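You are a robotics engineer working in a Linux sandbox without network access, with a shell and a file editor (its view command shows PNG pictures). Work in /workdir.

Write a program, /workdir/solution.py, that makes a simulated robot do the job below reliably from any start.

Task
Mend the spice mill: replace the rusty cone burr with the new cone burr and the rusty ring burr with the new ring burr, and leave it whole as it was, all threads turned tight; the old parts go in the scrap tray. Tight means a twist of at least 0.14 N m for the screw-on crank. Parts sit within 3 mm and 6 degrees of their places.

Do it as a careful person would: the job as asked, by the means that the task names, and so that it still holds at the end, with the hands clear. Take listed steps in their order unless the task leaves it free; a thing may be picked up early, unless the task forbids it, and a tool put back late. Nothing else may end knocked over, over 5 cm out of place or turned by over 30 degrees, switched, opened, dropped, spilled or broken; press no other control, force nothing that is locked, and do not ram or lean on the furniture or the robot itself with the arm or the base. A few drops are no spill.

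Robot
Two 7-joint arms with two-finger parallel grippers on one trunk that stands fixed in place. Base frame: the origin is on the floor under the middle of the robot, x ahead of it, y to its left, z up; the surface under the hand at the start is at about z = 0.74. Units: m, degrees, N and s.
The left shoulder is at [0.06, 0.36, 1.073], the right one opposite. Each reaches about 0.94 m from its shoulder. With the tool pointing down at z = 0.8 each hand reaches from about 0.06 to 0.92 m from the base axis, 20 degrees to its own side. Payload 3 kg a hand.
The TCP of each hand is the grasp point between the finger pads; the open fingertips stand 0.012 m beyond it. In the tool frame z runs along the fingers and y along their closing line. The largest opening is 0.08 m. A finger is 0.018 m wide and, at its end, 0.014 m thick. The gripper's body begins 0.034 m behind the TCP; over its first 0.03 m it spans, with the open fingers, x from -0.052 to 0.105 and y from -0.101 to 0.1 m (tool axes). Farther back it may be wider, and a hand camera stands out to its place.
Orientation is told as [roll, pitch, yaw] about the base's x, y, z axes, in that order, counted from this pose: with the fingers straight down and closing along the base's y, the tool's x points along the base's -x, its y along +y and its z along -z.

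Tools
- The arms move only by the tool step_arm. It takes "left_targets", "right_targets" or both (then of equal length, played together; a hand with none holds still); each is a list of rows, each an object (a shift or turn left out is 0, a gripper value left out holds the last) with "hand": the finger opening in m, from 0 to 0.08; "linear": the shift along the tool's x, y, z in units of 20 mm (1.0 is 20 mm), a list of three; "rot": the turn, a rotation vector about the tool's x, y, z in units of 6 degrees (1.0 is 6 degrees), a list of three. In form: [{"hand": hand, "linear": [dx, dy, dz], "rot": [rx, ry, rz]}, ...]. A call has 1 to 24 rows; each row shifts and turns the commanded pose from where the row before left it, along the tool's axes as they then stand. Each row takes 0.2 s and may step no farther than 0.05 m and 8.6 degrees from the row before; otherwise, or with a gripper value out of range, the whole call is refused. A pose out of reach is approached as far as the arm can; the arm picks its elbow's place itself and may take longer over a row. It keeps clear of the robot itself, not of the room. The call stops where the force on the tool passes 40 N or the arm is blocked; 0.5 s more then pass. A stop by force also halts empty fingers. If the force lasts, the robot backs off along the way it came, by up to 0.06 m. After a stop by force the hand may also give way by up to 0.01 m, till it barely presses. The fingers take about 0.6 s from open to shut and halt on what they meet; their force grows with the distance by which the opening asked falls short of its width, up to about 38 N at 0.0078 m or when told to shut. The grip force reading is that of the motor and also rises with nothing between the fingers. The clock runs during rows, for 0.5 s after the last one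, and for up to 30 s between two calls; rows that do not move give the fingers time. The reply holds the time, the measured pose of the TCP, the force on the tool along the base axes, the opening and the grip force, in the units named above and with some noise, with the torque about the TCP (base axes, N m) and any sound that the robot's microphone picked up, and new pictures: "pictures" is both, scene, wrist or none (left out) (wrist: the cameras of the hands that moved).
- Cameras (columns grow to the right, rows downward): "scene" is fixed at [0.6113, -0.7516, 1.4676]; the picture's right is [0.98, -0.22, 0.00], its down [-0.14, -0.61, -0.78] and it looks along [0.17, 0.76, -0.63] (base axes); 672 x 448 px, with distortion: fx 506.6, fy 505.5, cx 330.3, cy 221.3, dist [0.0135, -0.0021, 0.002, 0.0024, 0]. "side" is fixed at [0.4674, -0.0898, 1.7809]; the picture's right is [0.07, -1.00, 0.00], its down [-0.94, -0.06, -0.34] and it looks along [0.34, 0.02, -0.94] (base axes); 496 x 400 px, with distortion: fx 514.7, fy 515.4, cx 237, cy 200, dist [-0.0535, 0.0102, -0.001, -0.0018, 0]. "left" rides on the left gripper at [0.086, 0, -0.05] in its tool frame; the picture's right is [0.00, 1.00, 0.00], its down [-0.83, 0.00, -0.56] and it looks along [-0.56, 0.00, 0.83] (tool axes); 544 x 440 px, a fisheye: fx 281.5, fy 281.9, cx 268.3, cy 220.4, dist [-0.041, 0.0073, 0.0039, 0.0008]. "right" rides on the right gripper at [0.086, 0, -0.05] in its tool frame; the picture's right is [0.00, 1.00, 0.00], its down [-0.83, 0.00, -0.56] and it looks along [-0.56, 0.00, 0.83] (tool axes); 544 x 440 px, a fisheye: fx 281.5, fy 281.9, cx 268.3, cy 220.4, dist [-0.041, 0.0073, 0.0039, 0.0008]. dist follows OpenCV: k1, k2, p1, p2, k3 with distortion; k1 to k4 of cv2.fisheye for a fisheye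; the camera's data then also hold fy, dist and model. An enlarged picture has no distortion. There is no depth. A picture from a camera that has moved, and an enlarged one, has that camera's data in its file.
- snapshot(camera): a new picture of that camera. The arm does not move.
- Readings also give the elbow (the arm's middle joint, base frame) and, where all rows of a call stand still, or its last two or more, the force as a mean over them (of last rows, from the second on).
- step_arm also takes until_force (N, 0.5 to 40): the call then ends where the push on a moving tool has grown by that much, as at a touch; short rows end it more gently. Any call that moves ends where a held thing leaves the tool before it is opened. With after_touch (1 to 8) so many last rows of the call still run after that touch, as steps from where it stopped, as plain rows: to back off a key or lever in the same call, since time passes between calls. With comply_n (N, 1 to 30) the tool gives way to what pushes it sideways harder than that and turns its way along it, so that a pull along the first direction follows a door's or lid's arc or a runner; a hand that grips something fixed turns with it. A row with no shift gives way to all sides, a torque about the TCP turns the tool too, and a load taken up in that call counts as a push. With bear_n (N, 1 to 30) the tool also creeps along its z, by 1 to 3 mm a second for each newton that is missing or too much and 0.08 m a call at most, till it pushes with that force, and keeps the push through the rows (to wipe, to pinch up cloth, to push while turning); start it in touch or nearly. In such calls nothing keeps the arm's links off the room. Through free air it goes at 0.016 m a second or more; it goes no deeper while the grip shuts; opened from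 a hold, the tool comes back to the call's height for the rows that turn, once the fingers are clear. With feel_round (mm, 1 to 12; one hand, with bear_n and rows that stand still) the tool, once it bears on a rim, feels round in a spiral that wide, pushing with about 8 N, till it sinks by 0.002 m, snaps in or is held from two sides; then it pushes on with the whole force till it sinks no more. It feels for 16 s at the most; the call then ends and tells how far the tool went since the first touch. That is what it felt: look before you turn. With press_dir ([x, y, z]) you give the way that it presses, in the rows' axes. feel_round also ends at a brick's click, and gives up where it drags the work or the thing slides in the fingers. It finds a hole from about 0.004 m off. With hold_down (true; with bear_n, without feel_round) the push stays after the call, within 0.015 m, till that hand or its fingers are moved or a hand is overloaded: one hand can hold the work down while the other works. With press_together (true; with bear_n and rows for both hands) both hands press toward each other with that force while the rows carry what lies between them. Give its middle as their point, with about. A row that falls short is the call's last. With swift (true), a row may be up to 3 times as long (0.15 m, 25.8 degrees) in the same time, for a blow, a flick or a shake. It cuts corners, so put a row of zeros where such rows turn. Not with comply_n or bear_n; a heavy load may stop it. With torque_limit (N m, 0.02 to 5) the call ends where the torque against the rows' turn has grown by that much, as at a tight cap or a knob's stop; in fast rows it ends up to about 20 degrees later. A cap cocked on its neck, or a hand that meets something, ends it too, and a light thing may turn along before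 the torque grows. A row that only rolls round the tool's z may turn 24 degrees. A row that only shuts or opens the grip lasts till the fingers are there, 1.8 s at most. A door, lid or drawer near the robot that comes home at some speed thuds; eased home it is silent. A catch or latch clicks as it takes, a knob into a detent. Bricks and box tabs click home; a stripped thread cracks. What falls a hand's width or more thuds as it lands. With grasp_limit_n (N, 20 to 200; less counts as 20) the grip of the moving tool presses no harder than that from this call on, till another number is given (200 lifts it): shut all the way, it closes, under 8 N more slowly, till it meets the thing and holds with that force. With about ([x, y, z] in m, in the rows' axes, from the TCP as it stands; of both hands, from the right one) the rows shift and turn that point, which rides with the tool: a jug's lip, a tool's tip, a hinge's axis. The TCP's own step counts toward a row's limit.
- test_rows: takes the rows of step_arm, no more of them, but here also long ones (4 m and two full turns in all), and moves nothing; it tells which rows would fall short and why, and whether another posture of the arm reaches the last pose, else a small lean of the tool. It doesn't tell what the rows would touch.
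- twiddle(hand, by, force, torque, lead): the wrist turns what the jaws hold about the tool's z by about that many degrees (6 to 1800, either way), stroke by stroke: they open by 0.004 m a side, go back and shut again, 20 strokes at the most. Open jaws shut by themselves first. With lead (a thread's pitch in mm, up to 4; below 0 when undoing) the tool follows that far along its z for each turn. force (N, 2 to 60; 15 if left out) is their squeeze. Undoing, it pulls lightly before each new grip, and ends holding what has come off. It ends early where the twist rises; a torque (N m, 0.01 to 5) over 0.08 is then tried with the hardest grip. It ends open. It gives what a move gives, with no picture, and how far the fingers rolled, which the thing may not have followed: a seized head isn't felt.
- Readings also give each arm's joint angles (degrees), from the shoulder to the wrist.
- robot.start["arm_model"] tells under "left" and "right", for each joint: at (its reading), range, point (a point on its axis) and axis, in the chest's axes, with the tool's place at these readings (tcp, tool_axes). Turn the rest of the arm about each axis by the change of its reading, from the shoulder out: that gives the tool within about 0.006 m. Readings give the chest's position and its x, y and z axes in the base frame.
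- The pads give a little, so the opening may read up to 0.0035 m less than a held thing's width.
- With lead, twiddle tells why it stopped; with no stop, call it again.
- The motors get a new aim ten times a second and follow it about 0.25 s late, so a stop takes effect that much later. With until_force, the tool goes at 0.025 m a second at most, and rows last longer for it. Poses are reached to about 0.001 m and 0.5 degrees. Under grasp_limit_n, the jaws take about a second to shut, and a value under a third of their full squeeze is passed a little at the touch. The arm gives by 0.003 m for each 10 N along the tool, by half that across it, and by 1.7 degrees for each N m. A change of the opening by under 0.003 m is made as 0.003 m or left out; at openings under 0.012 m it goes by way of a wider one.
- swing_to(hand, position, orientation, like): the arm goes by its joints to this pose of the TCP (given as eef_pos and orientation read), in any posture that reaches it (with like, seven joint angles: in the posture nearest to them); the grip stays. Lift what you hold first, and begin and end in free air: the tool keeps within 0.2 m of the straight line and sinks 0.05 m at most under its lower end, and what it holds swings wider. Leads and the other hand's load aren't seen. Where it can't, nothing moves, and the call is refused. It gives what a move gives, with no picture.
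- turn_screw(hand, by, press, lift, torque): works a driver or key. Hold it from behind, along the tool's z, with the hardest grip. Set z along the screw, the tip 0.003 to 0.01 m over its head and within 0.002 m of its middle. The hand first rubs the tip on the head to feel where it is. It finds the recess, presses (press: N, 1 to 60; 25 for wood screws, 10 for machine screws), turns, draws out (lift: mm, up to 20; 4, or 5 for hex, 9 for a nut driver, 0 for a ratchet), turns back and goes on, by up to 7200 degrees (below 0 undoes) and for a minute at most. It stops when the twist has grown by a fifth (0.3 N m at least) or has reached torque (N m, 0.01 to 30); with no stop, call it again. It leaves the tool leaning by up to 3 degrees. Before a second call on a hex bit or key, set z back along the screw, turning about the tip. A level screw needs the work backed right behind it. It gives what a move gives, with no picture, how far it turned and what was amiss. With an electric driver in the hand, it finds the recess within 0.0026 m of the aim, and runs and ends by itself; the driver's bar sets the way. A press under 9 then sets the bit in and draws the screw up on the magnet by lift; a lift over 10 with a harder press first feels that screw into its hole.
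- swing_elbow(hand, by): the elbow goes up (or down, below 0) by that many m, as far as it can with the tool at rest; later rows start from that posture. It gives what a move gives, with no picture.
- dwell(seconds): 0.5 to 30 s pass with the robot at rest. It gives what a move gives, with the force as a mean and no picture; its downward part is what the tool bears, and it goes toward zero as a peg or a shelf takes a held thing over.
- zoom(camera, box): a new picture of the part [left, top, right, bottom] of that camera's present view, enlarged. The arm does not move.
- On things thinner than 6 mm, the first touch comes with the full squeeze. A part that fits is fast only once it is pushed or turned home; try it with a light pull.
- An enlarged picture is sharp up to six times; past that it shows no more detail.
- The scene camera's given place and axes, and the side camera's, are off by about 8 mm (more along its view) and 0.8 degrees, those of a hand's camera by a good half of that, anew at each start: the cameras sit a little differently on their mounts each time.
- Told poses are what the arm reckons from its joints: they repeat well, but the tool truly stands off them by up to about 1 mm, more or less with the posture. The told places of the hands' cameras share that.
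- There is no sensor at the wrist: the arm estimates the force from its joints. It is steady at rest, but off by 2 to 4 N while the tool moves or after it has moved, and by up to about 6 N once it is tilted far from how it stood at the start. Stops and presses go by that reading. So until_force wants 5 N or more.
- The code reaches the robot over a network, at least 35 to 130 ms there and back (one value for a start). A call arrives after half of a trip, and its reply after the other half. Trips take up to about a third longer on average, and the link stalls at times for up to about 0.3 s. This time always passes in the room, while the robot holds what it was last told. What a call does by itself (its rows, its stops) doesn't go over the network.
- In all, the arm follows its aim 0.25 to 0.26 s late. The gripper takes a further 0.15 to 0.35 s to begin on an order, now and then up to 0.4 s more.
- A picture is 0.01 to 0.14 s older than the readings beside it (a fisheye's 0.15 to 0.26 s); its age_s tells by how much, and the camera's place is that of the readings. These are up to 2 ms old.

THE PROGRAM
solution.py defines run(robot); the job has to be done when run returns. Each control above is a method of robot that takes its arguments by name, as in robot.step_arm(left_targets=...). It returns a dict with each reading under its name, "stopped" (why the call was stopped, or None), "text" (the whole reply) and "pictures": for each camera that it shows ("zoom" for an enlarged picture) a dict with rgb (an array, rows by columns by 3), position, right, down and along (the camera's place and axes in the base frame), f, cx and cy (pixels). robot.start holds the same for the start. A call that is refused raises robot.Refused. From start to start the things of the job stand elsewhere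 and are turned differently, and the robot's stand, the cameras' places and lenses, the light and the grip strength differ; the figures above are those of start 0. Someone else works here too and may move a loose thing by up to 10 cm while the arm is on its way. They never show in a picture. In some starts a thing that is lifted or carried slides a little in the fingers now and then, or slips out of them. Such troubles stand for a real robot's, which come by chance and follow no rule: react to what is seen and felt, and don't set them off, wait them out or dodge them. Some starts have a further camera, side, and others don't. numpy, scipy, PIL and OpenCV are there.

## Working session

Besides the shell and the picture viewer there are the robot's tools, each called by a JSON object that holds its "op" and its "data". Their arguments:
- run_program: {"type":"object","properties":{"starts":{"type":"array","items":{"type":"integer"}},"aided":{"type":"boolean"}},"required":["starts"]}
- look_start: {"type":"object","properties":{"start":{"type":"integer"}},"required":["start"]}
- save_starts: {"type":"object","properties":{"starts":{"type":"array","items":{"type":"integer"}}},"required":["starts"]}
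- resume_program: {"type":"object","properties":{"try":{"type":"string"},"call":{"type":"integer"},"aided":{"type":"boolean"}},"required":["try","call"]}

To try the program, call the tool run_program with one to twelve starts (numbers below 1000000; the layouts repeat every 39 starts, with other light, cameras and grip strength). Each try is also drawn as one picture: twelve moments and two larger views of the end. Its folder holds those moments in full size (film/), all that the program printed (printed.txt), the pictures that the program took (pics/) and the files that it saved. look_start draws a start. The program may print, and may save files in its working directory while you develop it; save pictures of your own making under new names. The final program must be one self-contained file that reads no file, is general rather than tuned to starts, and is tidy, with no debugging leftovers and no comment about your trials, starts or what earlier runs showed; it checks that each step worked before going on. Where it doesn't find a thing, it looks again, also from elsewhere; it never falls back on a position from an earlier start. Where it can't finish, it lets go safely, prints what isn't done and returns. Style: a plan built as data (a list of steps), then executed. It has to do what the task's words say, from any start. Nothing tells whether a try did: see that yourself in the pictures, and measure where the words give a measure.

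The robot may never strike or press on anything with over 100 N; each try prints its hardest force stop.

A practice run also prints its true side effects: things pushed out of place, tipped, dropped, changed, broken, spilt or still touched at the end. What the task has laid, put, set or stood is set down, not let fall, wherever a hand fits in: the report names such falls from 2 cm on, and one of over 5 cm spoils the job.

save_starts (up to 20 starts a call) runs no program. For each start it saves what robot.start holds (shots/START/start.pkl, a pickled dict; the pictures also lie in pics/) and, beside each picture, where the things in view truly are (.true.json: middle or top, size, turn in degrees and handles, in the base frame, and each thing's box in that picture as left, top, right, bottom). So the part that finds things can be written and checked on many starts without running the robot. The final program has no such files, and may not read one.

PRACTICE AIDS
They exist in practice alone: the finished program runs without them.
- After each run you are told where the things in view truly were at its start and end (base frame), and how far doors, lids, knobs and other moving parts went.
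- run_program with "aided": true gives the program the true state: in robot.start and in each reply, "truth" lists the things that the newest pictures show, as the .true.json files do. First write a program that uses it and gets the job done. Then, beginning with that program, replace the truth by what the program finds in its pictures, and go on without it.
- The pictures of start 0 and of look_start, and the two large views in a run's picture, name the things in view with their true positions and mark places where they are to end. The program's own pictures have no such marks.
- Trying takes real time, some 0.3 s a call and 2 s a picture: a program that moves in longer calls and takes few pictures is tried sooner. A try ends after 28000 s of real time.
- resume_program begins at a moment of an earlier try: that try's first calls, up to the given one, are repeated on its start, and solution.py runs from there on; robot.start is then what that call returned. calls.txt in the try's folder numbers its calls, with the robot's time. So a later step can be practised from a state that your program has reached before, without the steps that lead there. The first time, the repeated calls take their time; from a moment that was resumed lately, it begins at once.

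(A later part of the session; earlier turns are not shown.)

```bash
cd /workdir/src; cat d_shapes.py d_things.py e_room.py f_eyes.py
```

```text
def line(start, end, normal=(0, 0, 0), girth=0.0):
    """Outline points [place, tangent, normal, girth].

    A point is seen from where its normal faces; its girth sets it aside, across the line of sight."""
    start, end = np.array(start, float), np.array(end, float)
    count = int(np.clip(np.linalg.norm(end - start) / 0.004, 2, 14))
    places = start + np.outer((np.arange(count) + 0.5) / count, end - start)
    return np.hstack([places, np.tile([*(end - start) / count, *normal, girth], (count, 1))])


def circle(radius, z, outward=0.0, upward=1.0, x=0.0):
    count = int(np.clip(radius * 1400, 12, 40))
    radial = rotation(np.arange(count) * 360 / count)[..., 0]
    tangents = np.cross(UP, radial) * 2 * np.pi * radius / count
    return np.hstack([radial * radius + [x, 0, z], tangents, radial * outward + UP * upward, np.zeros((count, 1))])


def flanks(radius, low, high, x=0.0):
    return np.vstack([line([x, 0, low], [x, 0, high], girth=side * radius) for side in (-1, 1)])


def rectangle(x, y, z, outward=0.0, upward=1.0):
    corners = np.array([[x, y, z], [-x, y, z], [-x, -y, z], [x, -y, z], [x, y, z]])
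    normals = np.array([[0, 1, 0], [-1, 0, 0], [0, -1, 0], [1, 0, 0]]) * outward + UP * upward
    return np.vstack([line(*side) for side in zip(corners, corners[1:], normals)])


def raised(outline, z):
    return outline + np.eye(10)[2] * z


RIM = np.vstack([circle(0.0499, 0.0544), circle(0.0473, 0.0545)])
COLLAR = np.vstack([circle(0.025, 0.094), circle(0.029, 0.0935), circle(0.004, 0.1672)])


# height of the pads along the part; opening; yaws from the part's and tilts of the hand;
# whether tilting the hand up (1) or down (-1) rights the part; how good a way it is
Grip = namedtuple("Grip", "height opening turns tilts righting worth")
# a way to rest on a surface: height of the foot, tilt of the axis along the yaw, turn about the axis
Rest = namedtuple("Rest", "rise lean spin outline grips")
ALL_ROUND = np.arange(15, 360, 30)


class Thing:
    """Something on the table; place is the middle of its foot."""

    def __init__(self, name, where, rounds, details=(), fallen=(), **measures):
        self.name, self.where, self.seen, self.doubts = name, where, where == "mill", []
        self.place, self.yaw, self.rounds = None, 0.0, np.vstack(rounds)
        self.__dict__.update(measures)
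        grips = [Grip(self.hold, self.opening, self.turns, [self.tilt], 0, 0.25),
                 Grip(self.hold, self.opening, self.turns if name == "hopper" else ALL_ROUND, [0, 22], 0, 0.15)
                 ] if "hold" in measures else []
        self.rest = Rest(0, 0, 0, np.vstack([*rounds, *details]), grips)
        self.rests = [self.rest, *fallen]

    def fallen(self):
        return self.rest.lean != 0

    def held_by(self, arm):
        return abs(arm.width - self.width) < 0.003 or (self.fallen() and 0.008 < arm.width < 0.062)

    def pose(self):
        return np.array([*self.place, self.yaw, self.rest.lean, self.rest.spin])

    def point(self, height):
        """The point of its axis that far from its foot."""
        return self.place + rotation(self.yaw, self.rest.lean) @ UP * height

    def grasps(self, grip):
        """The hand poses of a grip, with the fingertips clear of what it rests on."""
        point = self.point(grip.height)
        point[2] = max(point[2], self.place[2] - self.rest.rise + 0.0145)
        return np.array([[*point, self.yaw + turn, tilt] for turn in grip.turns for tilt in grip.tilts])

    def blocks(self):
        """Blocks (middle, yaw, half sizes, corner radius, top) that cover it."""
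        if self.name == "mill":
            return [(self.place, self.yaw, 0.066, 0.008, TABLE + 0.05), (self.place, self.yaw, 0.06, 0.003, PLATE),
                    (self.place, 0, 0, 0.005, SHAFT)]
        if self.name == "tray":
            walls = (((0.078, 0), (0, 0.058)), ((0, 0.058), (0.078, 0)))
            return [(self.place + side * rotation(self.yaw) @ [*middle, 0], self.yaw, half, 0.002, TABLE + 0.018)
                    for middle, half in walls for side in (-1, 1)]
        return [(self.place, 0, 0, self.radius, self.place[2] + self.height)]


def lying_grips(hold, opening, middle):
    """Grips that stand a lying part up, and one that only brings it into the open."""
    return [Grip(hold, opening, [0], [-22], 1, 1), Grip(hold, opening, [180], [48], -1, 0.9),
            Grip(hold, opening, [0], [-10], 1, 0.3), Grip(hold, opening, [180], [35], -1, 0.3),
            Grip(middle, 0.066, np.arange(0, 360, 30), [0, 25, 45], 0, 0.1)]


def make_things():
    """period: turn after which it looks the same (0 if round); seat: height of the foot on the mill;
    entry: how far above that the part meets the mill; hold, opening, turns, tilt: the grip that mounts it."""
    burr = dict(seat=PLATE, period=0, tilt=LEAN, turns=np.arange(0, 360, 10))
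    rounds = [circle(0.0188, 0.0238), circle(0.0218, 0.024), circle(0.023, 0.0228, 0.7),
              circle(0.0158, 0, -1, 0.3), circle(0.023, 0.001, 1, 0)]
    outline = np.vstack([*rounds, circle(0.0158, 0, 0, -1), circle(0.0225, 0, 0, -1), flanks(0.023, 0, 0.024)])
    ring = dict(burr, rounds=rounds, core=circle(0.021, 0.02), radius=0.023, height=0.024, entry=0.02, hold=0.022,
                width=0.0455, opening=0.07,
                fallen=[Rest(0.024, -180, 0, outline, [Grip(0, 0.07, ALL_ROUND, [-22], 1, 1),
                                                       Grip(0, 0.07, ALL_ROUND, [0, 25, 45], 0, 0.1)]),
                        Rest(0.023, -90, 0, outline, lying_grips(0.02, 0.07, 0.012))])
    rounds = [circle(0.0086, 0.042, 0.2), circle(0.0046, 0.042), circle(0.0146, 0.0002, 1, 0.2)]
    outline = np.vstack([*rounds, circle(0.0146, 0, 0, -1), circle(0.0046, 0, 0, -1), flanks(0.0135, 0, 0.008),
                         flanks(0.011, 0.008, 0.018), flanks(0.0086, 0.022, 0.042)])
    cone = dict(burr, rounds=rounds, core=circle(0.0066, 0.038), radius=0.0145, height=0.042, entry=0.08, hold=0.037,
                width=0.0164, opening=0.045, fallen=[Rest(0.0145, -98, 0, outline, lying_grips(0.034, 0.045, 0.021))])
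    rounds = [circle(0.0134, 0.022), circle(0.0038, 0.022), circle(0.014, 0.0005, 1, 0)]
    details = [circle(0.0105, 0.034, x=0.0635), *(line([0.015, y, 0.0025], [0.052, y, 0.0025]) for y in (-0.0067, 0.0067))]
    outline = np.vstack([*rounds, *details, flanks(0.0137, 0, 0.022), flanks(0.0112, 0.018, 0.034, x=0.0635)])
    crank = dict(rounds=rounds, details=details, radius=0.078, height=0.038, period=360, seat=HUB, entry=0.005,
                 hold=0.018, width=0.0272, opening=0.044, tilt=0, turns=np.array([75, 105, 255, 285]), wound=TURNS,
                 fallen=[Rest(0.014, -90, spin, outline, lying_grips(0.018, 0.046, 0.012)) for spin in (-90, 90)])
    details = [line([0.012 * x, y, 0.0565], [0.046 * x, y, 0.0565]) for x in (-1, 1) for y in (-0.006, 0.006)]
    outline = np.vstack([circle(0.0499, 0.0544, 1, 0.6), circle(0.0265, 0, 1, -0.3), flanks(0.0265, 0, 0.017)])
    hopper = dict(rounds=[RIM, circle(0.011, 0.062), circle(0.0046, 0.062)], details=details, radius=0.051, height=0.062,
                  period=180, seat=PLATE + 0.006, entry=0.03, hold=0.055, width=0.0217, opening=0.038, tilt=0,
                  turns=np.array([0, 180]),
                  fallen=[Rest(0.0244, -67, 0, outline, [Grip(0.055, 0.044, [180], [45, 55, 65], -1, 1),
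                                                         Grip(0.009, 0.076, [0], [35, 48], 0, 0.1)])])
    things = [
        Thing("mill", "table", [rectangle(0.062, 0.062, 0.0855), rectangle(0.068, 0.068, 0.004, 1, -0.15)],
              radius=0.075, height=0.15, period=90),
        Thing("tray", "table", [rectangle(0.08, 0.06, 0.025)], radius=0.09, height=0.025, period=180),
        Thing("crank", "mill", **crank), Thing("hopper", "mill", **hopper),
        Thing("rusty ring", "mill", **ring), Thing("rusty cone", "mill", **cone),
        Thing("new ring", "table", **ring), Thing("new cone", "table", **cone),
    ]
    return {thing.name: thing for thing in things}


class TableMap:
    """The table from above: where it is bare, and where pale, tall things (the leaflet, walls) stand."""

    CELL = 0.004
    CORNER = np.array([0.15, -0.9])

    def __init__(self):
        self.cells = self.CORNER + self.CELL * grid(np.arange(280), np.arange(420)).reshape(280, 420, 2)
        self.bare = np.zeros(self.cells.shape[:2], bool)
        self.pale = self.bare.copy()

    def top_view(self, view, image, height=0.0):
        return view.sample(image, view.project(np.dstack([self.cells, np.full(self.bare.shape, TABLE + height)])))

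    def colours(self, view, height=0.0):
        """Logarithms of red, green and blue against those of the table, and where the bare table shows."""
        colour = self.top_view(view, view.colour, height)
        middle = (np.abs(self.cells - [0.6, 0]) < [0.2, 0.6]).all(-1) & (colour.max(-1) > 3)
        red, green, blue = np.moveaxis(colour - np.median(colour[middle], 0), -1, 0)
        return red, green, blue, (green - red > -0.09) & (green - blue > -0.12) & (green > -1)

    def suspects(self, view, thing, others):
        """The places where a picture most suggests a thing, away from the others."""
        size, height = np.hypot(thing.radius, thing.height / 2), thing.height / 2
        red, green, _, bare = self.colours(view, height)
        spread = lambda image, by: cv2.GaussianBlur(np.float32(image), (0, 0), by / self.CELL)
        if thing.name in ("mill", "tray"):
            sign = (red - green > 0.9) & (red > -0.6) if thing.name == "tray" else ~bare & (green < -0.7) & (red < -0.2)
            shown = self.top_view(view, view.colour, height).max(-1) > 0.5
            score = spread(sign & shown & (np.abs(self.cells - [0.6, 0]) < [0.35, 0.6]).all(-1), size / 2)
        else:
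            sharp = self.top_view(view, cv2.blur(np.linalg.norm(view.edges, axis=-1) ** 8, (3, 3)), height)
            reach = np.arange(-30, 31) * self.CELL
            border = np.float32(np.abs(np.hypot(reach, reach[:, None]) - 1.2 * size - 0.008) < 0.008)
            score = spread(sharp, size / 2) * cv2.filter2D(np.float32(bare), -1, border / border.sum()) ** 4
        for other in others:
            score[np.linalg.norm(self.cells - other.place[:2], axis=-1) < other.radius + 0.015] = 0
        places = []
        for _ in range(5):
            places.append(np.array([*self.cells.reshape(-1, 2)[score.argmax()], TABLE]))
            score[np.linalg.norm(self.cells - places[-1][:2], axis=-1) < 1.5 * size] = 0
        return places

    def add(self, view):
        _, green, blue, bare = self.colours(view)
        self.bare |= bare
        self.pale |= ~bare & (np.minimum(green, blue) > -0.5)
        tall = cv2.morphologyEx(np.uint8(self.pale & ~self.bare), cv2.MORPH_OPEN, np.ones((7, 7)))
        taken = cv2.morphologyEx(np.uint8(~self.bare), cv2.MORPH_OPEN, np.ones((3, 3)))
        self.to_tall, self.to_taken = (self.CELL * cv2.distanceTransform(1 - mask, cv2.DIST_L2, 5)
                                       for mask in (tall, taken))

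    def lookup(self, layer, points):
        index = np.round((points[..., :2] - self.CORNER) / self.CELL).astype(int).clip(0, np.array(layer.shape) - 1)
        return layer[index[..., 0], index[..., 1]]

    def gap(self, points):
        """Distance of points from the tall things, which lean back a little."""
        height = points[..., 2] - TABLE
        away = self.lookup(self.to_tall, points)
        return np.maximum(away + 0.3 * np.minimum(height, 0.27), height - 0.27)


def hand_balls(opening):
    """Balls [x, y, z, radius] that cover the hand, in tool axes from the middle of the pads."""
    balls = [(0, side * (opening / 2 + y), z, 0.012) for side in (-1, 1) for y, z in ((0.005, 0), (0.016, -0.022))]
    balls += [(0, y, z, 0.029) for y in np.linspace(-0.078, 0.078, 7) for z in (-0.064, -0.098)]
    balls += [(-0.04, 0, -0.061, 0.019), (-0.04, 0, -0.08, 0.019), (0.092, 0, -0.071, 0.03),
              (0, 0, -0.14, 0.05), (0, -0.06, -0.145, 0.035), (0, 0, -0.19, 0.06)]
    return np.array(balls)


def block_gap(points, middle, yaw, half, radius, top):
    """Distance of points from an upright block with rounded corners that stands on the table."""
    local = (points[..., :2] - middle[:2]) @ rotation(yaw)[:2, :2]
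    across = np.linalg.norm(np.maximum(np.abs(local) - half, 0), axis=-1) - radius
    return np.hypot(np.maximum(across, 0), np.maximum(points[..., 2] - top, 0))


class Eyes:
    """Finds things by fitting their outlines to enlarged pictures."""

    def __init__(self, things, table):
        self.things, self.table, self.mill = things, table, things["mill"]

    def mounted(self):
        return [part for part in self.things.values() if part.where == "mill"]

    def outline(self, thing, rest):
        """What shows of a thing; for the mill, with the parts that are on it."""
        if thing is not self.mill:
            return rest.outline
        hopper = self.things["hopper"]
        parts, collar = ([hopper], []) if hopper.where == "mill" else (self.mounted(), [COLLAR])
        return np.vstack([rest.outline, *collar, *(raised(part.rounds, part.seat - TABLE) for part in parts)])

    def fit(self, view, thing, rest, place, reach, turn=180):
        """The best pose of a thing within reach of a place and within a turn of its yaw, and its share."""
        step = np.clip(thing.radius / 14, 0.002, 0.005 if thing.name in ("mill", "tray") else 0.003)
        depth = 0 if view.arm.mount.any() else step
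        turn = turn if rest.lean % 180 else 0 if rest.lean else thing.period / 2
        pose = np.array([*place, thing.yaw, rest.lean, rest.spin])
        return view.fit(self.outline(thing, rest), pose, [reach, reach, depth, turn, 0, 0], step)

    def mistaken(self, view, thing, pose):
        """Whether what was taken for a burr has the colour of its rusty or new twin."""
        if thing.period:
            return False
        redness = view.redness(pose[:3] + thing.core[:, :3] @ rotation(*pose[3:5]).T)
        log("red", thing.name, redness)
        return redness < 0.2 if thing.name.startswith("rusty") else redness > 0.33

    def note(self, thing, pose):
        thing.place, thing.yaw, thing.seen = pose[:3], pose[3], True
        if thing is self.mill:
            thing.place = at_height(thing.place, TABLE)
            for part in self.mounted():
                part.place = at_height(thing.place, part.seat if part.place is None else part.place[2])

    def sight(self, arm, thing):
        """Measure a thing where it is expected; gives how far off it is."""
        before = thing.place
        size = np.hypot(thing.radius, thing.height / 2)
        view = arm.look(thing.point(0.6 * thing.height), size + 0.015)
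        pose, share = self.fit(view, thing, thing.rest, before, 0.1 if thing.name in ("mill", "tray") else 0.015, 30)
        log("sight", thing.name, share, (pose - thing.pose()) * [1e3, 1e3, 1e3, 1, 1, 1], *truth(thing, pose))
        if share < SEEN:
            (self.mill if thing.where == "mill" else thing).seen = thing.seen = False
            raise Trouble(f"the {thing.name} is not where it was")
        self.note(thing, pose)
        return np.linalg.norm(thing.place - before)

    def spots(self, arm, thing):
        """Where in the camera's view a thing may be: place, reach, what it would be on, and how it might rest."""
        others = [other for other in self.things.values() if other is not thing and other.seen and other.where == "table"]
        lost = thing.place is not None and len(thing.rests) > 1
        spots = [(place, 0.04, "table", thing.rests if lost else thing.rests[:1])
                 for place in self.table.suspects(arm.snapshot(), thing, others)]
        if lost:
            spots += [(at_height(self.mill.place, thing.seat), 0.003, "mill", thing.rests[:1]),
                      (at_height(self.mill.place, PLATE), 0.055, "table", thing.rests),
                      (at_height(self.things["tray"].place, TRAY_FLOOR), 0.065, "tray", thing.rests)]
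            spots.sort(key=lambda spot: max(np.linalg.norm((spot[0] - thing.place)[:2]), 0.02) - 0.1 * spot[0][2])
        return [spot for spot in spots if arm.shows(arm.pose, spot[0], 0.12)]

    def find(self, arm, thing):
        """Search what the camera shows for a thing, passing over faint likenesses that have misled before."""
        best, found = FOUND, None
        for place, reach, where, rests in self.spots(arm, thing):
            if best > SURE:
                break
            view = arm.look(place + thing.height / 2 * UP, np.hypot(thing.radius, thing.height / 2) + reach)
            for rest in rests:
                pose, share = self.fit(view, thing, rest, place + rest.rise * UP, reach)
                if share > 0.35: log("find", thing.name, where, place, share, pose, *truth(thing, pose))
                doubted = share < SURE and any(np.linalg.norm(pose[:3] - doubt) < 0.02 for doubt in thing.doubts)
                if share > best and not doubted and not self.mistaken(view, thing, pose):
                    best, found = share, (where, rest, pose)
        if found:
            thing.where, thing.rest, pose = found
            self.note(thing, pose)
        return bool(found)

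    def in_hand(self, arm, part):
        """Measure how a part sits in the hand."""
        heading = rotation(arm.pose[3])
        moves = np.eye(6)
        moves[:3, :3] = heading.T
        moves[4, :3] = -np.radians(part.hold) * heading[:, 0]
        pose = np.array([*arm.pose[:3] + arm.axes @ part.offset, arm.pose[3], 0, 0])
        view = arm.look(pose[:3] + 0.7 * part.hold * UP, part.rounds[:, 0].max() + 0.018)
        pose, share = view.fit(part.rounds, pose, [0.008, 0.001, 0.01, 0, 16, 0], 0.002, moves, doubt=12)
        log("inhand", part.name, share, (pose[:3] - arm.pose[:3] + part.hold * UP) @ heading * 1e3, pose[4], "w", arm.width, *truth(part, pose))
        if share < SEEN or abs(pose[4]) > 8:
            return False
        part.offset = arm.axes.T @ (pose[:3] - arm.pose[:3])
        return True

    def rim(self, arm):
        """A picture of the hopper's rim and the rim's middle in the camera's axes; or None."""
        hopper = self.things["hopper"]
        view = arm.look(hopper.point(0.0545), 0.075)
        pose, share = view.fit(RIM, hopper.pose(), [0.027, 0.027, 0.021, 0, 0, 0], 0.003)
        place, axes = view.frame()
        log("rim", share, (pose - hopper.pose())[:3] * 1e3)
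        return (view, (pose[:3] + 0.0545 * UP - place) @ axes) if share > FOUND else None

    def calibrate(self, arm, sightings):
        """Find how the camera sits on its mount from its pictures of the rim; tells whether they agree."""
        def misses(unknown):
            arm.mount = unknown[:6]
            rim = np.r_[unknown[6:], self.things["hopper"].seat + 0.0545]
            seen = [(rim - view.frame()[0]) @ view.frame()[1] - local for view, local in sightings]
            return np.r_[np.concatenate(seen) / 0.0006, unknown[:3] / 0.008, np.degrees(unknown[3:6]) / 0.5]

        best = least_squares(misses, np.r_[np.zeros(6), self.mill.place[:2]], x_scale=1e-3)
        self.note(self.mill, np.r_[best.x[6:], TABLE, self.mill.yaw])
        log("calibrate", arm.hand, len(sightings), best.x[:3] * 1e3, np.abs(misses(best.x)[:-6]).max() * 0.6)
        return np.abs(misses(best.x)[:-6]).max() < 3
```

```bash
cd /workdir/src; cat g_plan.py h_job.py
```

```text
class Planner:
    """Chooses arms, hand poses and parking places."""

    def __init__(self, robot, arms, things, table):
        self.robot, self.arms, self.things, self.table = robot, arms, things, table

    def clearance(self, arm, joints, part):
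        """Least gap between the arm and the things, leaving out those that it is working on."""
        place, tool, joint_points, joint_axes = arm.chain(joints)
        balls = hand_balls(0.08 if part is None else 0.066 if part.fallen() else part.opening)
        forearm = [joint_points[:, 4] * (1 - back) + joint_points[:, 3] * back + side * joint_axes[:, 5]
                   for back in (0, 0.3) for side in (-0.06, 0.06)]
        points = np.hstack([place[:, None] + balls[:, :3] @ tool.swapaxes(1, 2), np.stack(forearm, 1)])
        radii = np.r_[balls[:, 3], [0.065] * len(forearm)]
        gap = np.where(points[..., 2] - radii < TABLE, -1, self.table.gap(points) - radii)
        for thing in self.things.values():
            if thing is not part and thing.place is not None and thing.where != "hand":
                gaps = np.min([block_gap(points, *block) for block in thing.blocks()], 0) - radii
                if part and "mill" in (thing.name, thing.where):
                    gaps[np.linalg.norm(place[:, :2] - thing.place[:2], axis=1) < 0.01] = 1
                gap = np.minimum(gap, gaps * (2.5 if thing.name == "tray" else 1))
        for other in self.arms:
            if other is not arm:
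                away = np.linalg.norm(points[..., :2] - other.home[:2], axis=-1) - 0.12
                gap = np.minimum(gap, np.maximum(away, other.home[2] - 0.02 - points[..., 2]) - radii)
        return gap.min(1)

    def route(self, start, targets, roll=0):
        """Corners of the way up, across and down to each target, with a roll there."""
        start = np.broadcast_to(start, targets.shape)
        return [start, *(at_height(pose, np.maximum(pose[..., 2], TRAVEL)) for pose in (start, targets)),
                targets, targets + [0, 0, 0, roll, 0]]

    def rate(self, arm, targets, part=None, roll=0, from_home=False):
        """Each target with its yaw wound the better way round, and a score that is positive if it can be reached."""
        start, joints = (arm.home, arm.home_joints) if from_home else (arm.pose, arm.joints)
        near = wrap(targets[:, 3] - start[3])
        both = np.vstack([targets, targets])
        both[:, 3] = start[3] + np.r_[near, near - 360 * np.sign(near)]
        joints, score = np.tile(joints, (len(both), 1)), np.ones(len(both))
        corners = self.route(start, both, roll)
        for leg in range(1, len(corners)):
            for poses in between(corners[leg - 1], corners[leg], 0.04, 15):
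                joints, spare = arm.follow(joints, poses)
                score = np.minimum(score, (spare - 3) / (25 if leg > 2 else 1))
                if leg > 2:
                    score = np.minimum(score, (self.clearance(arm, joints, part) - 0.002) / 0.03)
        score *= 1 - np.abs(both[:, 3] - start[3]) / 3600
        better = score.reshape(2, -1).argmax(0) * len(targets) + np.arange(len(targets))
        return both[better], score[better]

    def choose(self, arm, targets, merits, part=None, roll=0):
        """The best target that the robot, too, says it can reach, if need be by way of home; or None."""
        for other in self.arms:
            if other is not arm:
                other.go_home()
        enough = 0.6 * np.minimum(self.rate(arm, targets, part, roll, from_home=True)[1], merits).max()
        for least in (max(enough, 0), 0):
            wound, scores = self.rate(arm, targets, part, roll)
            scores = np.minimum(scores, merits)
            for _ in range(6):
                if scores.max() <= least:
                    break
                target = wound[scores.argmax()]
                corners = self.route(arm.pose, target)
                poses = [*np.linspace(corners[1], corners[2], 18), target]
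                reply = self.robot.test_rows(**{f"{arm.hand}_targets": arm.rows(poses)})
                if not any("fall short" in key for key in reply):
                    return target
                scores[(np.abs(wound - target) < [0.05, 0.05, 1, 25, 90]).all(1)] = 0
            arm.go_home()
        return None

    def free_spots(self, part, count=12):
        """Bare places on the table for a part, well away from everything else yet near the mill."""
        spots = grid(np.arange(0.38, 0.74, 0.035), np.arange(-0.56, 0.43, 0.035), [TABLE])
        room = self.table.lookup(self.table.to_taken, spots) + 0.05
        for thing in self.things.values():
            if thing.place is not None:
                room = np.minimum(room, np.min([block_gap(spots, *block) for block in thing.blocks()], 0))
        room -= part.radius
        merit = np.minimum(room, 0.12) + np.minimum(spots[:, 0] - 0.48, 0) - 0.15 * np.linalg.norm(spots - self.things["mill"].place, axis=1)
        return spots[[index for index in np.argsort(-merit) if room[index] > 0.03][:count]]

    def tray_spots(self, part):
        tray = self.things["tray"]
        spots = tray.place + grid([-0.04, 0, 0.04], [-0.018, 0, 0.018], [TRAY_FLOOR - TABLE]) @ rotation(tray.yaw).T
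        for other in self.things.values():
            if other.where == "tray" and other is not part:
                spots = spots[np.linalg.norm(spots - other.place, axis=1) > part.radius + other.radius + 0.015]
        return spots

    def places(self, part, goal, tilt, turns):
        """Hand poses that put a part, held at one of the turns, down at a goal; their merits; the roll needed there."""
        mill = self.things["mill"]
        if goal == "mill":
            spots = [at_height(mill.place, part.seat)]
            yaws = mill.yaw + part.built + np.asarray(turns) if part.period else part.turns
        else:
            spots = self.tray_spots(part) if goal == "tray" else self.free_spots(part)
            yaws = np.arange(0, 360, 20 if tilt else 60)
        if not len(spots):
            raise Trouble(f"there is no room for the {part.name}")
        targets = np.array([[*spot + part.hold * UP, yaw, tilt] for spot in spots for yaw in yaws])
        merits = np.linspace(0.9, 0.7 if goal == "table" else 0.9, len(targets)) + 0.1 * (goal != "table")
        return targets, merits, -150 if (part.name, goal) == ("crank", "mill") else 0

    def transfer(self, part, goal):
        """Arm, grip, hand pose and next stop for a part: the goal if one arm can do it well, else the table."""
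        grips = part.rest.grips[:1] if part.where == "mill" else part.rest.grips
        ways = [(grip, "table") for grip in grips] + [(grips[0]._replace(worth=1), goal)] * (not part.fallen())
        options = []
        for arm in self.arms:
            at_work = np.linalg.norm(arm.pose[:3] - arm.home[:3]) > 0.05
            for grip, stop in ways:
                scores, merits = self.rate(arm, part.grasps(grip), part, from_home=True)[1], 1.0
                if stop != "table" and scores.max() > 0:
                    targets, merits, roll = self.places(part, stop, part.tilt, part.turns)
                    merits = np.minimum(merits, self.rate(arm, targets, part, roll, from_home=True)[1])
                    merits = merits if part.period and stop == "mill" else merits.max()
                value = np.minimum(scores, merits).max() * grip.worth * (1.1 if at_work else 1)
                options.append((value, arm, grip, merits, stop))
        for value, arm, grip, merits, stop in sorted(options, key=lambda option: -option[0]):
            grasp = self.choose(arm, part.grasps(grip), merits, part) if value > 0 else None
            if grasp is not None:
                return arm, grip, grasp, stop
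        raise Trouble(f"no arm can take the {part.name}")

    def viewpoint(self, arm, point, turn, tilt, height, aside=0.0):
        """A hand pose that shows a point from a height, drawn towards the shoulder as far as need be; or None."""
        outward = point[:2] - arm.model["point"][0, :2]
        yaw = np.degrees(np.arctan2(outward[1], outward[0])) - arm.side * turn
        pose = np.array([*point + rotation(yaw) @ [0.05 * tilt / LEAN, aside, 0], yaw, tilt])
        poses = at_height(pose, height) - np.outer(np.arange(7) * 0.025, [*outward / np.linalg.norm(outward), 0, 0, 0])
        poses = poses[[arm.shows(pose, point) for pose in poses]]
        return self.choose(arm, poses, np.linspace(0.4, 0.2, len(poses))) if len(poses) else None


class Job:
    """The steps of the plan."""

    def __init__(self, robot):
        self.arms = [Arm(robot, "right"), Arm(robot, "left")]
        self.things = make_things()
        self.mill = self.things["mill"]
        self.table = TableMap()
        self.eyes = Eyes(self.things, self.table)
        self.planner = Planner(robot, self.arms, self.things, self.table)

    def survey(self):
        for arm, (_, pose) in zip(self.arms, LOOKOUTS):
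            arm.through(np.array(pose, float))
        for arm in self.arms:
            self.table.add(arm.snapshot())

    def find(self, *names):
        for name in names:
            thing = self.things[name]
            while not any(self.eyes.find(arm, thing) for arm in self.lookouts(thing)):
                if not thing.doubts:
                    raise Trouble(f"the {name} is not to be found")
                thing.doubts = []

    def lookouts(self, thing):
        """Bring a camera to one place after another, those nearest to where a thing last was first."""
        places = LOOKOUTS
        if thing.place is not None:
            yield min(self.arms, key=lambda arm: np.linalg.norm((arm.pose[:3] - thing.place)[:2]))
            places = sorted(LOOKOUTS, key=lambda place: np.linalg.norm(place[1][:2] - thing.place[:2]))
        for hand, pose in places:
            arm, pose = self.arms[hand == "left"], np.array(pose, float)
            if np.abs(arm.pose - pose)[:3].max() > 0.01:
                pose = self.planner.choose(arm, pose[None], 1.0)
                if pose is None:
                    continue
                arm.travel(pose)
            yield arm

    def calibrate(self, hand):
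        """Calibrate a hand camera on the hopper's rim, then note how the parts are turned on the mill."""
        arm, hopper = self.arms[hand == "left"], self.things["hopper"]
        for _ in range(3):
            sightings = []
            for view in CALIBRATION_VIEWS:
                pose = self.planner.viewpoint(arm, hopper.point(0.0545), *view)
                if pose is not None:
                    arm.travel(pose)
                    sightings += filter(None, [self.eyes.rim(arm)])
            if len(sightings) > 1 and self.eyes.calibrate(arm, sightings):
                self.eyes.sight(arm, self.mill)
                for part in hopper, self.things["crank"]:
                    self.eyes.sight(arm, part)
                    part.built = part.yaw - self.mill.yaw
                return
            self.find("mill")
        raise Trouble(f"the {hand} camera cannot be calibrated")

    def move(self, name, goal):
        """Bring a part to its goal, by way of the table if need be, and start afresh after each mishap."""
        part, arm = self.things[name], None
        for _ in range(16):
            self.find(*[thing.name for thing in self.things.values() if not thing.seen])
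            try:
                stop = "table"
                if part.where != "hand":
                    arm, grip, grasp, stop = self.planner.transfer(part, goal)
                    log("transfer", name, arm.hand, grasp, grip.righting, grip.worth, stop)
                    self.pick(arm, part, grip, grasp)
                if self.put(arm, part, stop) and stop == goal:
                    return
            except Trouble as trouble:
                print(f"Trying again: {trouble}.")
                log("TROUBLE", trouble)
                self.recover(arm, part)
                if part.where == goal == "tray" and part.doubts:
                    self.find(name)
                    if part.where == goal:
                        return
        raise Trouble(f"the {name} did not get to the {goal}")

    def withdraw(self):
        """Set down whatever is still held, and take the hands away."""
        for arm in self.arms:
            if arm.load:
                self.put(arm, arm.load, "table")
            arm.let_go()
            arm.go_home()

    def recover(self, arm, part):
        """After a mishap: rise with the part if it is still held, else with open fingers and look for it."""
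        if arm:
            arm.rest()
            if arm.load and not part.held_by(arm):
                part.where, part.place = "table", at_height(arm.pose[:3], TABLE)
            if part.where != "hand":
                arm.let_go()
            arm.rise()
        if part.where in ("table", "tray"):
            part.doubts.append(part.place)
            part.seen = False

    def check_grip(self, arm, part):
        if not part.held_by(arm):
            raise Trouble(f"the {part.name} is not in the {arm.hand} hand")

    def pick(self, arm, part, grip, grasp):
        """Correct the grasp by sight on the way down, grip, free the part if it is on the mill, and lift it."""
        turn = grasp[3] - part.yaw
        back = -tool_axes(grasp)[:, 2] if part.fallen() else UP
        arm.travel(at_height(grasp, TRAVEL))
        arm.grip(grip.opening)
        for thing, away in (self.mill if part.where == "mill" else part, 0.045), (part, 0.025):
            if self.eyes.sight(arm, thing) > 0.012:
                raise Trouble(f"the {thing.name} has been moved")
            grasp[:3] = part.grasps(grip)[0, :3]
            grasp[3] += wrap(part.yaw + turn - grasp[3], part.period or 360)
            arm.settle(grasp + [*away * back, 0, 0])
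        if arm.probe(grasp):
            raise Trouble(f"the hand met something on its way to the {part.name}")
        arm.settle(grasp)
        arm.grip(0)
        self.check_grip(arm, part)
        part.turn, part.offset, part.doubts = turn, tool_axes(grasp).T @ (part.place - grasp[:3]), []
        part.upright = np.clip(grasp[4] - grip.righting * part.rest.lean, *TILTS)
        if (part.name, part.where) == ("crank", "mill"):
            self.unscrew(arm, part)
        if part.where == "mill":
            if arm.probe(at_height(arm.pose, part.seat + part.hold + part.entry + 0.006), force=2 * TOUCH):
                raise Trouble(f"the {part.name} does not come off")
        part.where, arm.load = "hand", part
        arm.rise()
        self.check_grip(arm, part)

    def put(self, arm, part, goal):
        """Carry the part to its goal, set it down and let go; tells whether it is seen to sit right."""
        targets, merits, roll = self.planner.places(part, goal, part.upright, [part.turn])
        target = self.planner.choose(arm, targets, merits, part, roll)
        log("put", part.name, goal, target)
        if target is None:
            raise Trouble(f"the {arm.hand} arm cannot put the {part.name} down")
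        spot = target[:3] - part.hold * UP
        arm.travel(at_height(target, TRAVEL))
        self.check_grip(arm, part)
        if goal != "table":
            before = self.things[goal].place
            if self.eyes.sight(arm, self.things[goal]) > 0.012:
                raise Trouble(f"the {goal} has been moved")
            spot += self.things[goal].place - before
        if part.fallen():
            arm.through(at_height(target, TABLE + 0.09))
            arm.probe(at_height(target, TABLE + 0.0135), 0.003)
        else:
            self.lower(arm, part, goal, spot, target)
        part.where, part.place, part.yaw, arm.load = goal, spot, arm.pose[3] - part.turn, None
        if (part.name, goal) == ("crank", "mill"):
            self.screw(arm, part)
        arm.let_go()
        arm.through(at_height(arm.pose, arm.pose[2] + 0.045))
        part.seen = not part.fallen()
        off = self.eyes.sight(arm, part) if part.seen else 0
        askew = wrap(part.yaw - self.mill.yaw - part.built, 180) if part.name == "hopper" else 0
        log("settled", off * 1e3, askew)
        arm.rise()
        return part.seen and (goal != "mill" or (off < 0.004 and abs(askew) < 4))

    def lower(self, arm, part, goal, spot, target):
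        """Bring the foot of the held part down on a spot, by sight and then by touch."""
        for above in (0.02, 0.006):
            if not self.eyes.in_hand(arm, part) and goal == "mill":
                raise Trouble(f"the {part.name} sits askew in the hand")
            target[:3] = spot - tool_axes(target) @ part.offset
            arm.settle(at_height(target, min(target[2] + above + (part.entry if goal == "mill" else 0.01), TRAVEL)))
            self.check_grip(arm, part)
        rest = target[2]
        touched = arm.probe(at_height(target, rest - (0.005 if goal == "mill" else 0.012)), 0.003)
        log("touch", touched, (arm.pose[2] - rest) * 1000)
        if goal == "mill" and arm.pose[2] > rest + 0.002:
            arm.feel()
            log("feel", (arm.pose[2] - rest) * 1000, (arm.pose - target)[:2] * 1000)
        self.check_grip(arm, part)
        if abs(arm.pose[2] - rest) > (0.003 if goal == "mill" else 0.012):
            raise Trouble(f"the {part.name} does not go down on the {goal}")

    def stroke(self, arm, crank, way, **options):
        """Turn the crank up (way 1) or down (-1) its thread as far as the wrist goes; gives the reason for a stop."""
        before = arm.pose[3]
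        angle = min((arm.roll_room()[way > 0] - 15) // 30 * 30, STROKE)
        stop = arm.roll(way * angle, **options) if angle > 0 else None
        crank.wound -= (arm.pose[3] - before) / 360
        crank.seat = crank.place[2] = HUB + PITCH * np.clip(TURNS - crank.wound, 0, TURNS)
        log("stroke", crank.wound, arm.pose, stop and stop[:60])
        return stop

    def regrip(self, arm, crank, way):
        """Let go of the hub, turn back and grip it again."""
        angle = -way * min((arm.roll_room()[way < 0] - 15) // 30 * 30, STROKE)
        pose = np.array([*crank.point(crank.hold), arm.pose[3] + angle, 0])
        arm.grip(crank.opening)
        arm.roll(angle)
        arm.settle(pose)
        arm.grip(0)
        self.check_grip(arm, crank)

    def comes_off(self, arm):
        """Try the crank with a light pull; it stays in the hand, raised if it is free."""
        pose = arm.pose
        held = arm.probe(at_height(pose, pose[2] + 0.006), 0.002)
        log("pull", held, (arm.pose[2] - pose[2]) * 1000)
        if held:
            arm.through(pose)
        return not held

    def unscrew(self, arm, crank):
        while crank.wound > -TURNS:
            self.stroke(arm, crank, 1, lead=PITCH)
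            if crank.wound < 1 and self.comes_off(arm):
                crank.wound, crank.seat = 0, HUB + PITCH * TURNS
                return
            self.regrip(arm, crank, 1)
        raise Trouble("the crank does not come off")

    def screw(self, arm, crank):
        """Start the thread under a light push, check that it holds, and turn on until the crank is tight."""
        caught = False
        self.stroke(arm, crank, -1, bear_n=4)
        while crank.wound < TURNS + 3:
            self.regrip(arm, crank, -1)
            pace = 24 if crank.wound < TURNS - 1.9 else 12
            stiff = self.stroke(arm, crank, -1, lead=PITCH, per_row=pace, torque_limit=TIGHT + 0.05)
            if (stiff or crank.wound > TURNS) and arm.roll(-5, per_row=0.5, torque_limit=TIGHT):
                if crank.wound < TURNS - 1.1:
                    raise Trouble("the crank jams on its thread")
                arm.roll(-7, per_row=1, torque_limit=2 * TIGHT)
                return
            if crank.wound > 1.2 and not caught:
                caught = not self.comes_off(arm)
                if not caught:
                    crank.wound, crank.seat = 0, HUB + PITCH * TURNS
                    crank.where, arm.load = "hand", crank
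                    raise Trouble("the thread did not catch")
        raise Trouble("the crank does not get tight")


def run(robot):
    job = Job(robot)
    for index, (action, *arguments) in enumerate(PLAN):
        try:
            getattr(job, action)(*arguments)
        except (Trouble, robot.Refused) as trouble:
            print(f"Stopped: {trouble}. Not done: {PLAN[index:]}")
            try:
                job.withdraw()
            except (Trouble, robot.Refused) as further:
                print(f"The hands could not be taken away: {further}.")
            return
    print("The mill is mended.")
```

```bash
cd /workdir; cat mk ed.py; cd src; cat dev.py dev_drop.py dev_lab.py; cat ../vt.py ../t_lie.py ../t_plan.py
```

```text
./build.sh a_head.py b_arm.py c_view.py d_shapes.py d_things.py e_room.py f_eyes.py g_plan.py h_job.py dev.py "$@"
def sub(f,*pairs):
    f='/workdir/src/'+f; s=open(f).read()
    for a,b in pairs:
        assert s.count(a)>=1,(f,a); s=s.replace(a,b)
    open(f,'w').write(s)


np.set_printoptions(precision=3, suppress=True, linewidth=200)
NAMES = {"mill": "spice mill", "tray": "scrap", "crank": "screw-on crank", "hopper": "hopper", "rusty ring": "rusty ring burr",
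         "rusty cone": "rusty cone burr", "new ring": "new ring burr", "new cone": "new cone burr"}
class D: t = 0; calls = 0; fresh = {}
def log(*a):
    with open('log.txt', 'a') as f: print(f"[{D.t:.0f} #{D.calls}]", *[round(float(x), 2) if isinstance(x, (float, np.floating)) else x for x in a], file=f)
class Spy:
    def __init__(s, robot):
        s.robot = robot; s.start = robot.start; s.Refused = robot.Refused; s.note(robot.start)
    def note(s, r):
        D.t = r.get('time', D.t)
        if r.get('truth'): D.fresh = {t['name']: t for t in r['truth']}
        return r
    def __getattr__(s, name):
        def call(**k):
            r = s.note(getattr(s.robot, name)(**k)); D.calls += name != 'test_rows'
            if r.get('stopped') and 'as much as was asked' not in r['stopped'] and 'torque grew' not in r['stopped']: log('STOP', name, r['stopped'][:90])
            if 'heard' in r.get('text', ''): log('HEARD', r['text'][r['text'].find('heard'):].split('\n')[0])
            return r
        return call
def truth(thing, pose):
    t = D.fresh.get(NAMES[thing.name])
    if t is None: return ()
    if thing.name == 'tray': return 'err', (pose[:2] - t['top'][:2]) * 1e3
    c = np.array(t['centre']); yaw = t['yaw']
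    if thing.name == 'mill': c = c - rotation(yaw) @ [0, -0.003, 0]
    if thing.name == 'crank': c = c - rotation(yaw + 90) @ [0.0305, 0, 0]
    if t['tilt'] > 12: return 'truth', t['centre'], t['tilt'], yaw
    return 'err', (pose[:3] - [*c[:2], t['foot_top_z'][0]]) * 1e3, 'tilt', t['tilt']
_run = run
def run(robot):
    _run(Spy(robot))
DROP = dict(p=0.22, most=5, which=None)
_through = Arm.through
def through(self, *ends):
    if not hasattr(D, 'rng'): D.rng = np.random.default_rng(int(abs(self.first_view.rgb.astype(int).sum())) % 100000 + SEED); D.drops = 0; D.last = None
    far = np.linalg.norm((ends[-1] - self.pose)[:3]) > 0.08
    if self.load and far and D.drops < DROP['most'] and D.last != self.load.name and D.rng.random() < DROP['p'] and (DROP['which'] is None or self.load.name in DROP['which']):
        poses = [self.pose]
        for end in ends: poses += between(poses[-1], end, 0.025, 6)
        poses = poses[1:]
        k = int(D.rng.integers(0, min(len(poses), 20)))
        rows = self.rows((poses + poses[-1:] * 3)[:k + 3]); rows[k]['hand'] = self.width + 0.008
        self.play(rows); self.grip(0); D.drops += 1; D.last = self.load.name if not DROP['which'] else None
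        log('DROP', self.load.name, self.pose)
        raise Trouble('dropped')
    return _through(self, *ends)
Arm.through = through
SEED = 0
import pickle
LAB = ['new cone', 'new ring', 'crank', 'hopper'] * 3
PLAN[7:-1] = [("lab", name) for name in LAB]
def lab(self, name):
    D.want = name; log('=====', name)
    try: self.move(name, 'table'); log('LAB ok', name); print('ok', end=' ')
    except Trouble as t:
        log('LAB failed', name, t); print('FAILED', name, t); th = self.things[name]; th.seen = True; th.where = 'gone'; D.gone.add(name)
def lab2(self, name):
    if name not in D.gone: lab(self, name)
Job.lab = lab2; D.want = None; D.gone = set(); D.shots = []
_print = print
def print(*a, **k):
    if not str(a[0]).startswith('Trying'): _print(*a, **k)
_through = Arm.through
def through(self, *ends):
    if not hasattr(D, 'rng'): D.rng = np.random.default_rng(int(abs(self.first_view.rgb.astype(int).sum())) % 100000 + SEED)
    far = np.linalg.norm((ends[-1] - self.pose)[:3]) > 0.08
    if self.load and far and D.want == self.load.name and D.rng.random() < 0.6:
        poses = [self.pose]
        for end in ends: poses += between(poses[-1], end, 0.025, 6)
        poses = poses[1:]
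        k = int(D.rng.integers(1, min(len(poses), 20)))
        rows = self.rows((poses + poses[-1:] * 3)[:k + 3]); rows[k]['hand'] = self.width + 0.008
        self.play(rows); self.grip(0); D.want = None
        log('DROP', self.load.name, self.pose)
        raise Trouble('dropped')
    return _through(self, *ends)
Arm.through = through
_fit = Eyes.fit
def fit(self, view, thing, rest, place, reach, turn=180):
    pose, share = _fit(self, view, thing, rest, place, reach, turn)
    t = D.fresh.get(NAMES[thing.name])
    if len(thing.rests) > 1 and thing.place is not None and getattr(D, 'lastview', None) is not view and (reach > 0.02 or thing.fallen()):
        D.lastview = view
        with open('shots.pkl', 'ab') as f:
            pickle.dump(dict(name=thing.name, png=cv2.imencode('.jpg', view.rgb, [1, 97])[1], mount=view.arm.mount, place=place - rest.rise * UP, reach=reach, truth=t, calls=D.calls,
                pic=dict(position=view.told_place, right=view.told_axes[:, 0], down=view.told_axes[:, 1], along=view.told_axes[:, 2], f=view.focal[0], cx=view.centre[0], cy=view.centre[1])), f)
    return pose, share
Eyes.fit = fit
SEED = 0
import sys, time, pickle, glob, os
import ds
from mont import mont
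for f in 'a_head.py c_view.py d_shapes.py'.split(): exec(open('/workdir/src/'+f).read())
np.set_printoptions(precision=1, suppress=True, linewidth=200)
NAMES = {"mill": "spice mill", "tray": "scrap", "crank": "screw-on crank", "hopper": "hopper", "rusty ring": "rusty ring burr",
         "rusty cone": "rusty cone burr", "new ring": "new ring burr", "new cone": "new cone burr"}
class FA:
    def __init__(s, m=None): s.mount = np.zeros(6) if m is None else m
def tpose(truth, name):
    t = truth.get(NAMES[name])
    if t is None: return None
    if name == 'tray': return np.array([*t['top'][:2], TABLE, t['yaw'] + 90, 0, 0])
    c = np.array(t['centre']); yaw = t['yaw']; z = t['foot_top_z'][0]
    if name == 'mill': c = c - rotation(yaw) @ [0, -0.003, 0]
    if name == 'crank': yaw += 90; c = c - rotation(yaw) @ [0.0305, 0, 0]
    return np.array([c[0], c[1], z, yaw, 0, 0])
def draw(v, items, text='', edges=False):
    im = v.rgb[:, :, ::-1].copy()
    if edges:
        im = (255*(im/255)**0.6).astype(np.uint8); im[np.linalg.norm(v.edges,axis=-1)>0.3]=(255,255,255)
    for (o, p), c in zip(items, [(255,0,255),(255,255,0),(0,0,255),(255,0,0)]*9):
        px, st = v.trace(o, np.array([p]))
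        for q, s in zip(px[0], st[0]):
            if np.abs(s).sum() > 0 and np.abs(q).max()<2000: cv2.circle(im, tuple(int(round(a*8)) for a in q), 14, c, -1, cv2.LINE_AA, 3)
    cv2.putText(im, text, (3, 22), 0, 0.7, (0, 255, 255), 2)
    return im
RUNS = sorted(os.path.basename(d) for d in glob.glob('/workdir/runs/014_*'))
from vt import *
import json
def view(f, m):
    j=json.load(open(f[:-4]+'.json')); j['rgb']=cv2.imread(f)[:,:,::-1].copy(); return View(FA(np.r_[np.array(m)/1e3,0,0,0]), j)
P='runs/020_start2/pics/'; Rm=[1.126,1.81,5.544]; Lm=[4.424,2.541,-2.95]
def slant(r0,z0,r1,z1):
    return np.vstack([line([0,s*r0,z0],[0,s*r1,z1]) for s in (-1,1)])
O=np.vstack([circle(0.0499,0.0544,1,0.6), circle(0.0473,0.0545), circle(0.011,0.062), circle(0.0265,0,1,-0.3), flanks(0.0265,0,0.017)])
ims=[]
for f,m in (('363',Rm),('377',Lm),('386',Lm),('392',Lm),('402',Rm),('364',Rm)):
    v=view(P+f+'_zoom.png',m); t=time.time()
    p,s=v.fit(O,np.array([0.385,0.125,TABLE+0.0244,0,-67,0]) if f!='364' else np.array([0.58,0.12,TABLE+0.0244,0,-67,0]),[0.04,0.04,0,180,0,0],0.003)
    print(f,round(s,2),p[:3]*1e3,p[3:],round(time.time()-t,1))
    ims.append(draw(v,[(O,p)],f'{s:.2f}'))
mont(ims,'m1.png',3,420)
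import json,glob,sys,time
exec(open('/workdir/solution.py').read())
class Rb:
    def test_rows(s,**k): return {}
for s in [int(a) for a in sys.argv[1:]]:
    rb=Rb(); rb.start=pickle.load(open(f'/workdir/shots/{s}/start.pkl','rb'))
    D.truth={}
    for f in glob.glob(f'shots/{s}/pics/*.true.json'): D.truth.update({t['name']:t for t in json.load(open(f))['things']})
    job=Job(rb)
    for a in job.arms: job.table.add(a.first_view)
    for n,t in job.things.items():
        t.place,t.yaw=tpose(n); t.built=t.yaw-job.mill.yaw
    def home(a): a.joints=a.home_joints.copy(); a.pose=a.home.copy()
    Arm.go_home=home
    for a in job.arms: home(a)
    out=[]; t0=time.time()
    for _,name,goal in PLAN[3:]:
        part=job.things[name]
        for k in range(3):
            try: arm,grasp,stop=job.planner.transfer(part,goal)
            except Trouble as e: out.append('FAIL '+name); break
            g=job.planner.rate(arm,grasp[None],part)[1][0]
            T,M,roll=job.planner.places(part,stop,grasp[4],[grasp[3]-part.yaw]); T,S=job.planner.rate(arm,T,part,roll); S=np.minimum(S,M); i=S.argmax()
            part.yaw=T[i,3]-(grasp[3]-part.yaw); part.place=T[i,:3]-part.hold*UP; part.where=stop
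            out.append(f"{name[:1]+name.split()[-1][:2]}:{arm.hand[0].upper()} {g:.1f}/{S[i]:.1f}"+(f"@{part.place[0]:.2f},{part.place[1]:.2f}" if stop=='table' else ''))
            if stop==goal: break
        if name=='crank' and goal=='table': out.append(''.join(a.hand[0]+''.join('-' if job.planner.viewpoint(a,job.mill.place*[1,1,0]+[0,0,0.8885],*v) is None else '+' for v in CALIBRATION_VIEWS) for a in job.arms))
    print(s,' | '.join(out),f'{time.time()-t0:.0f}s',flush=True)
```

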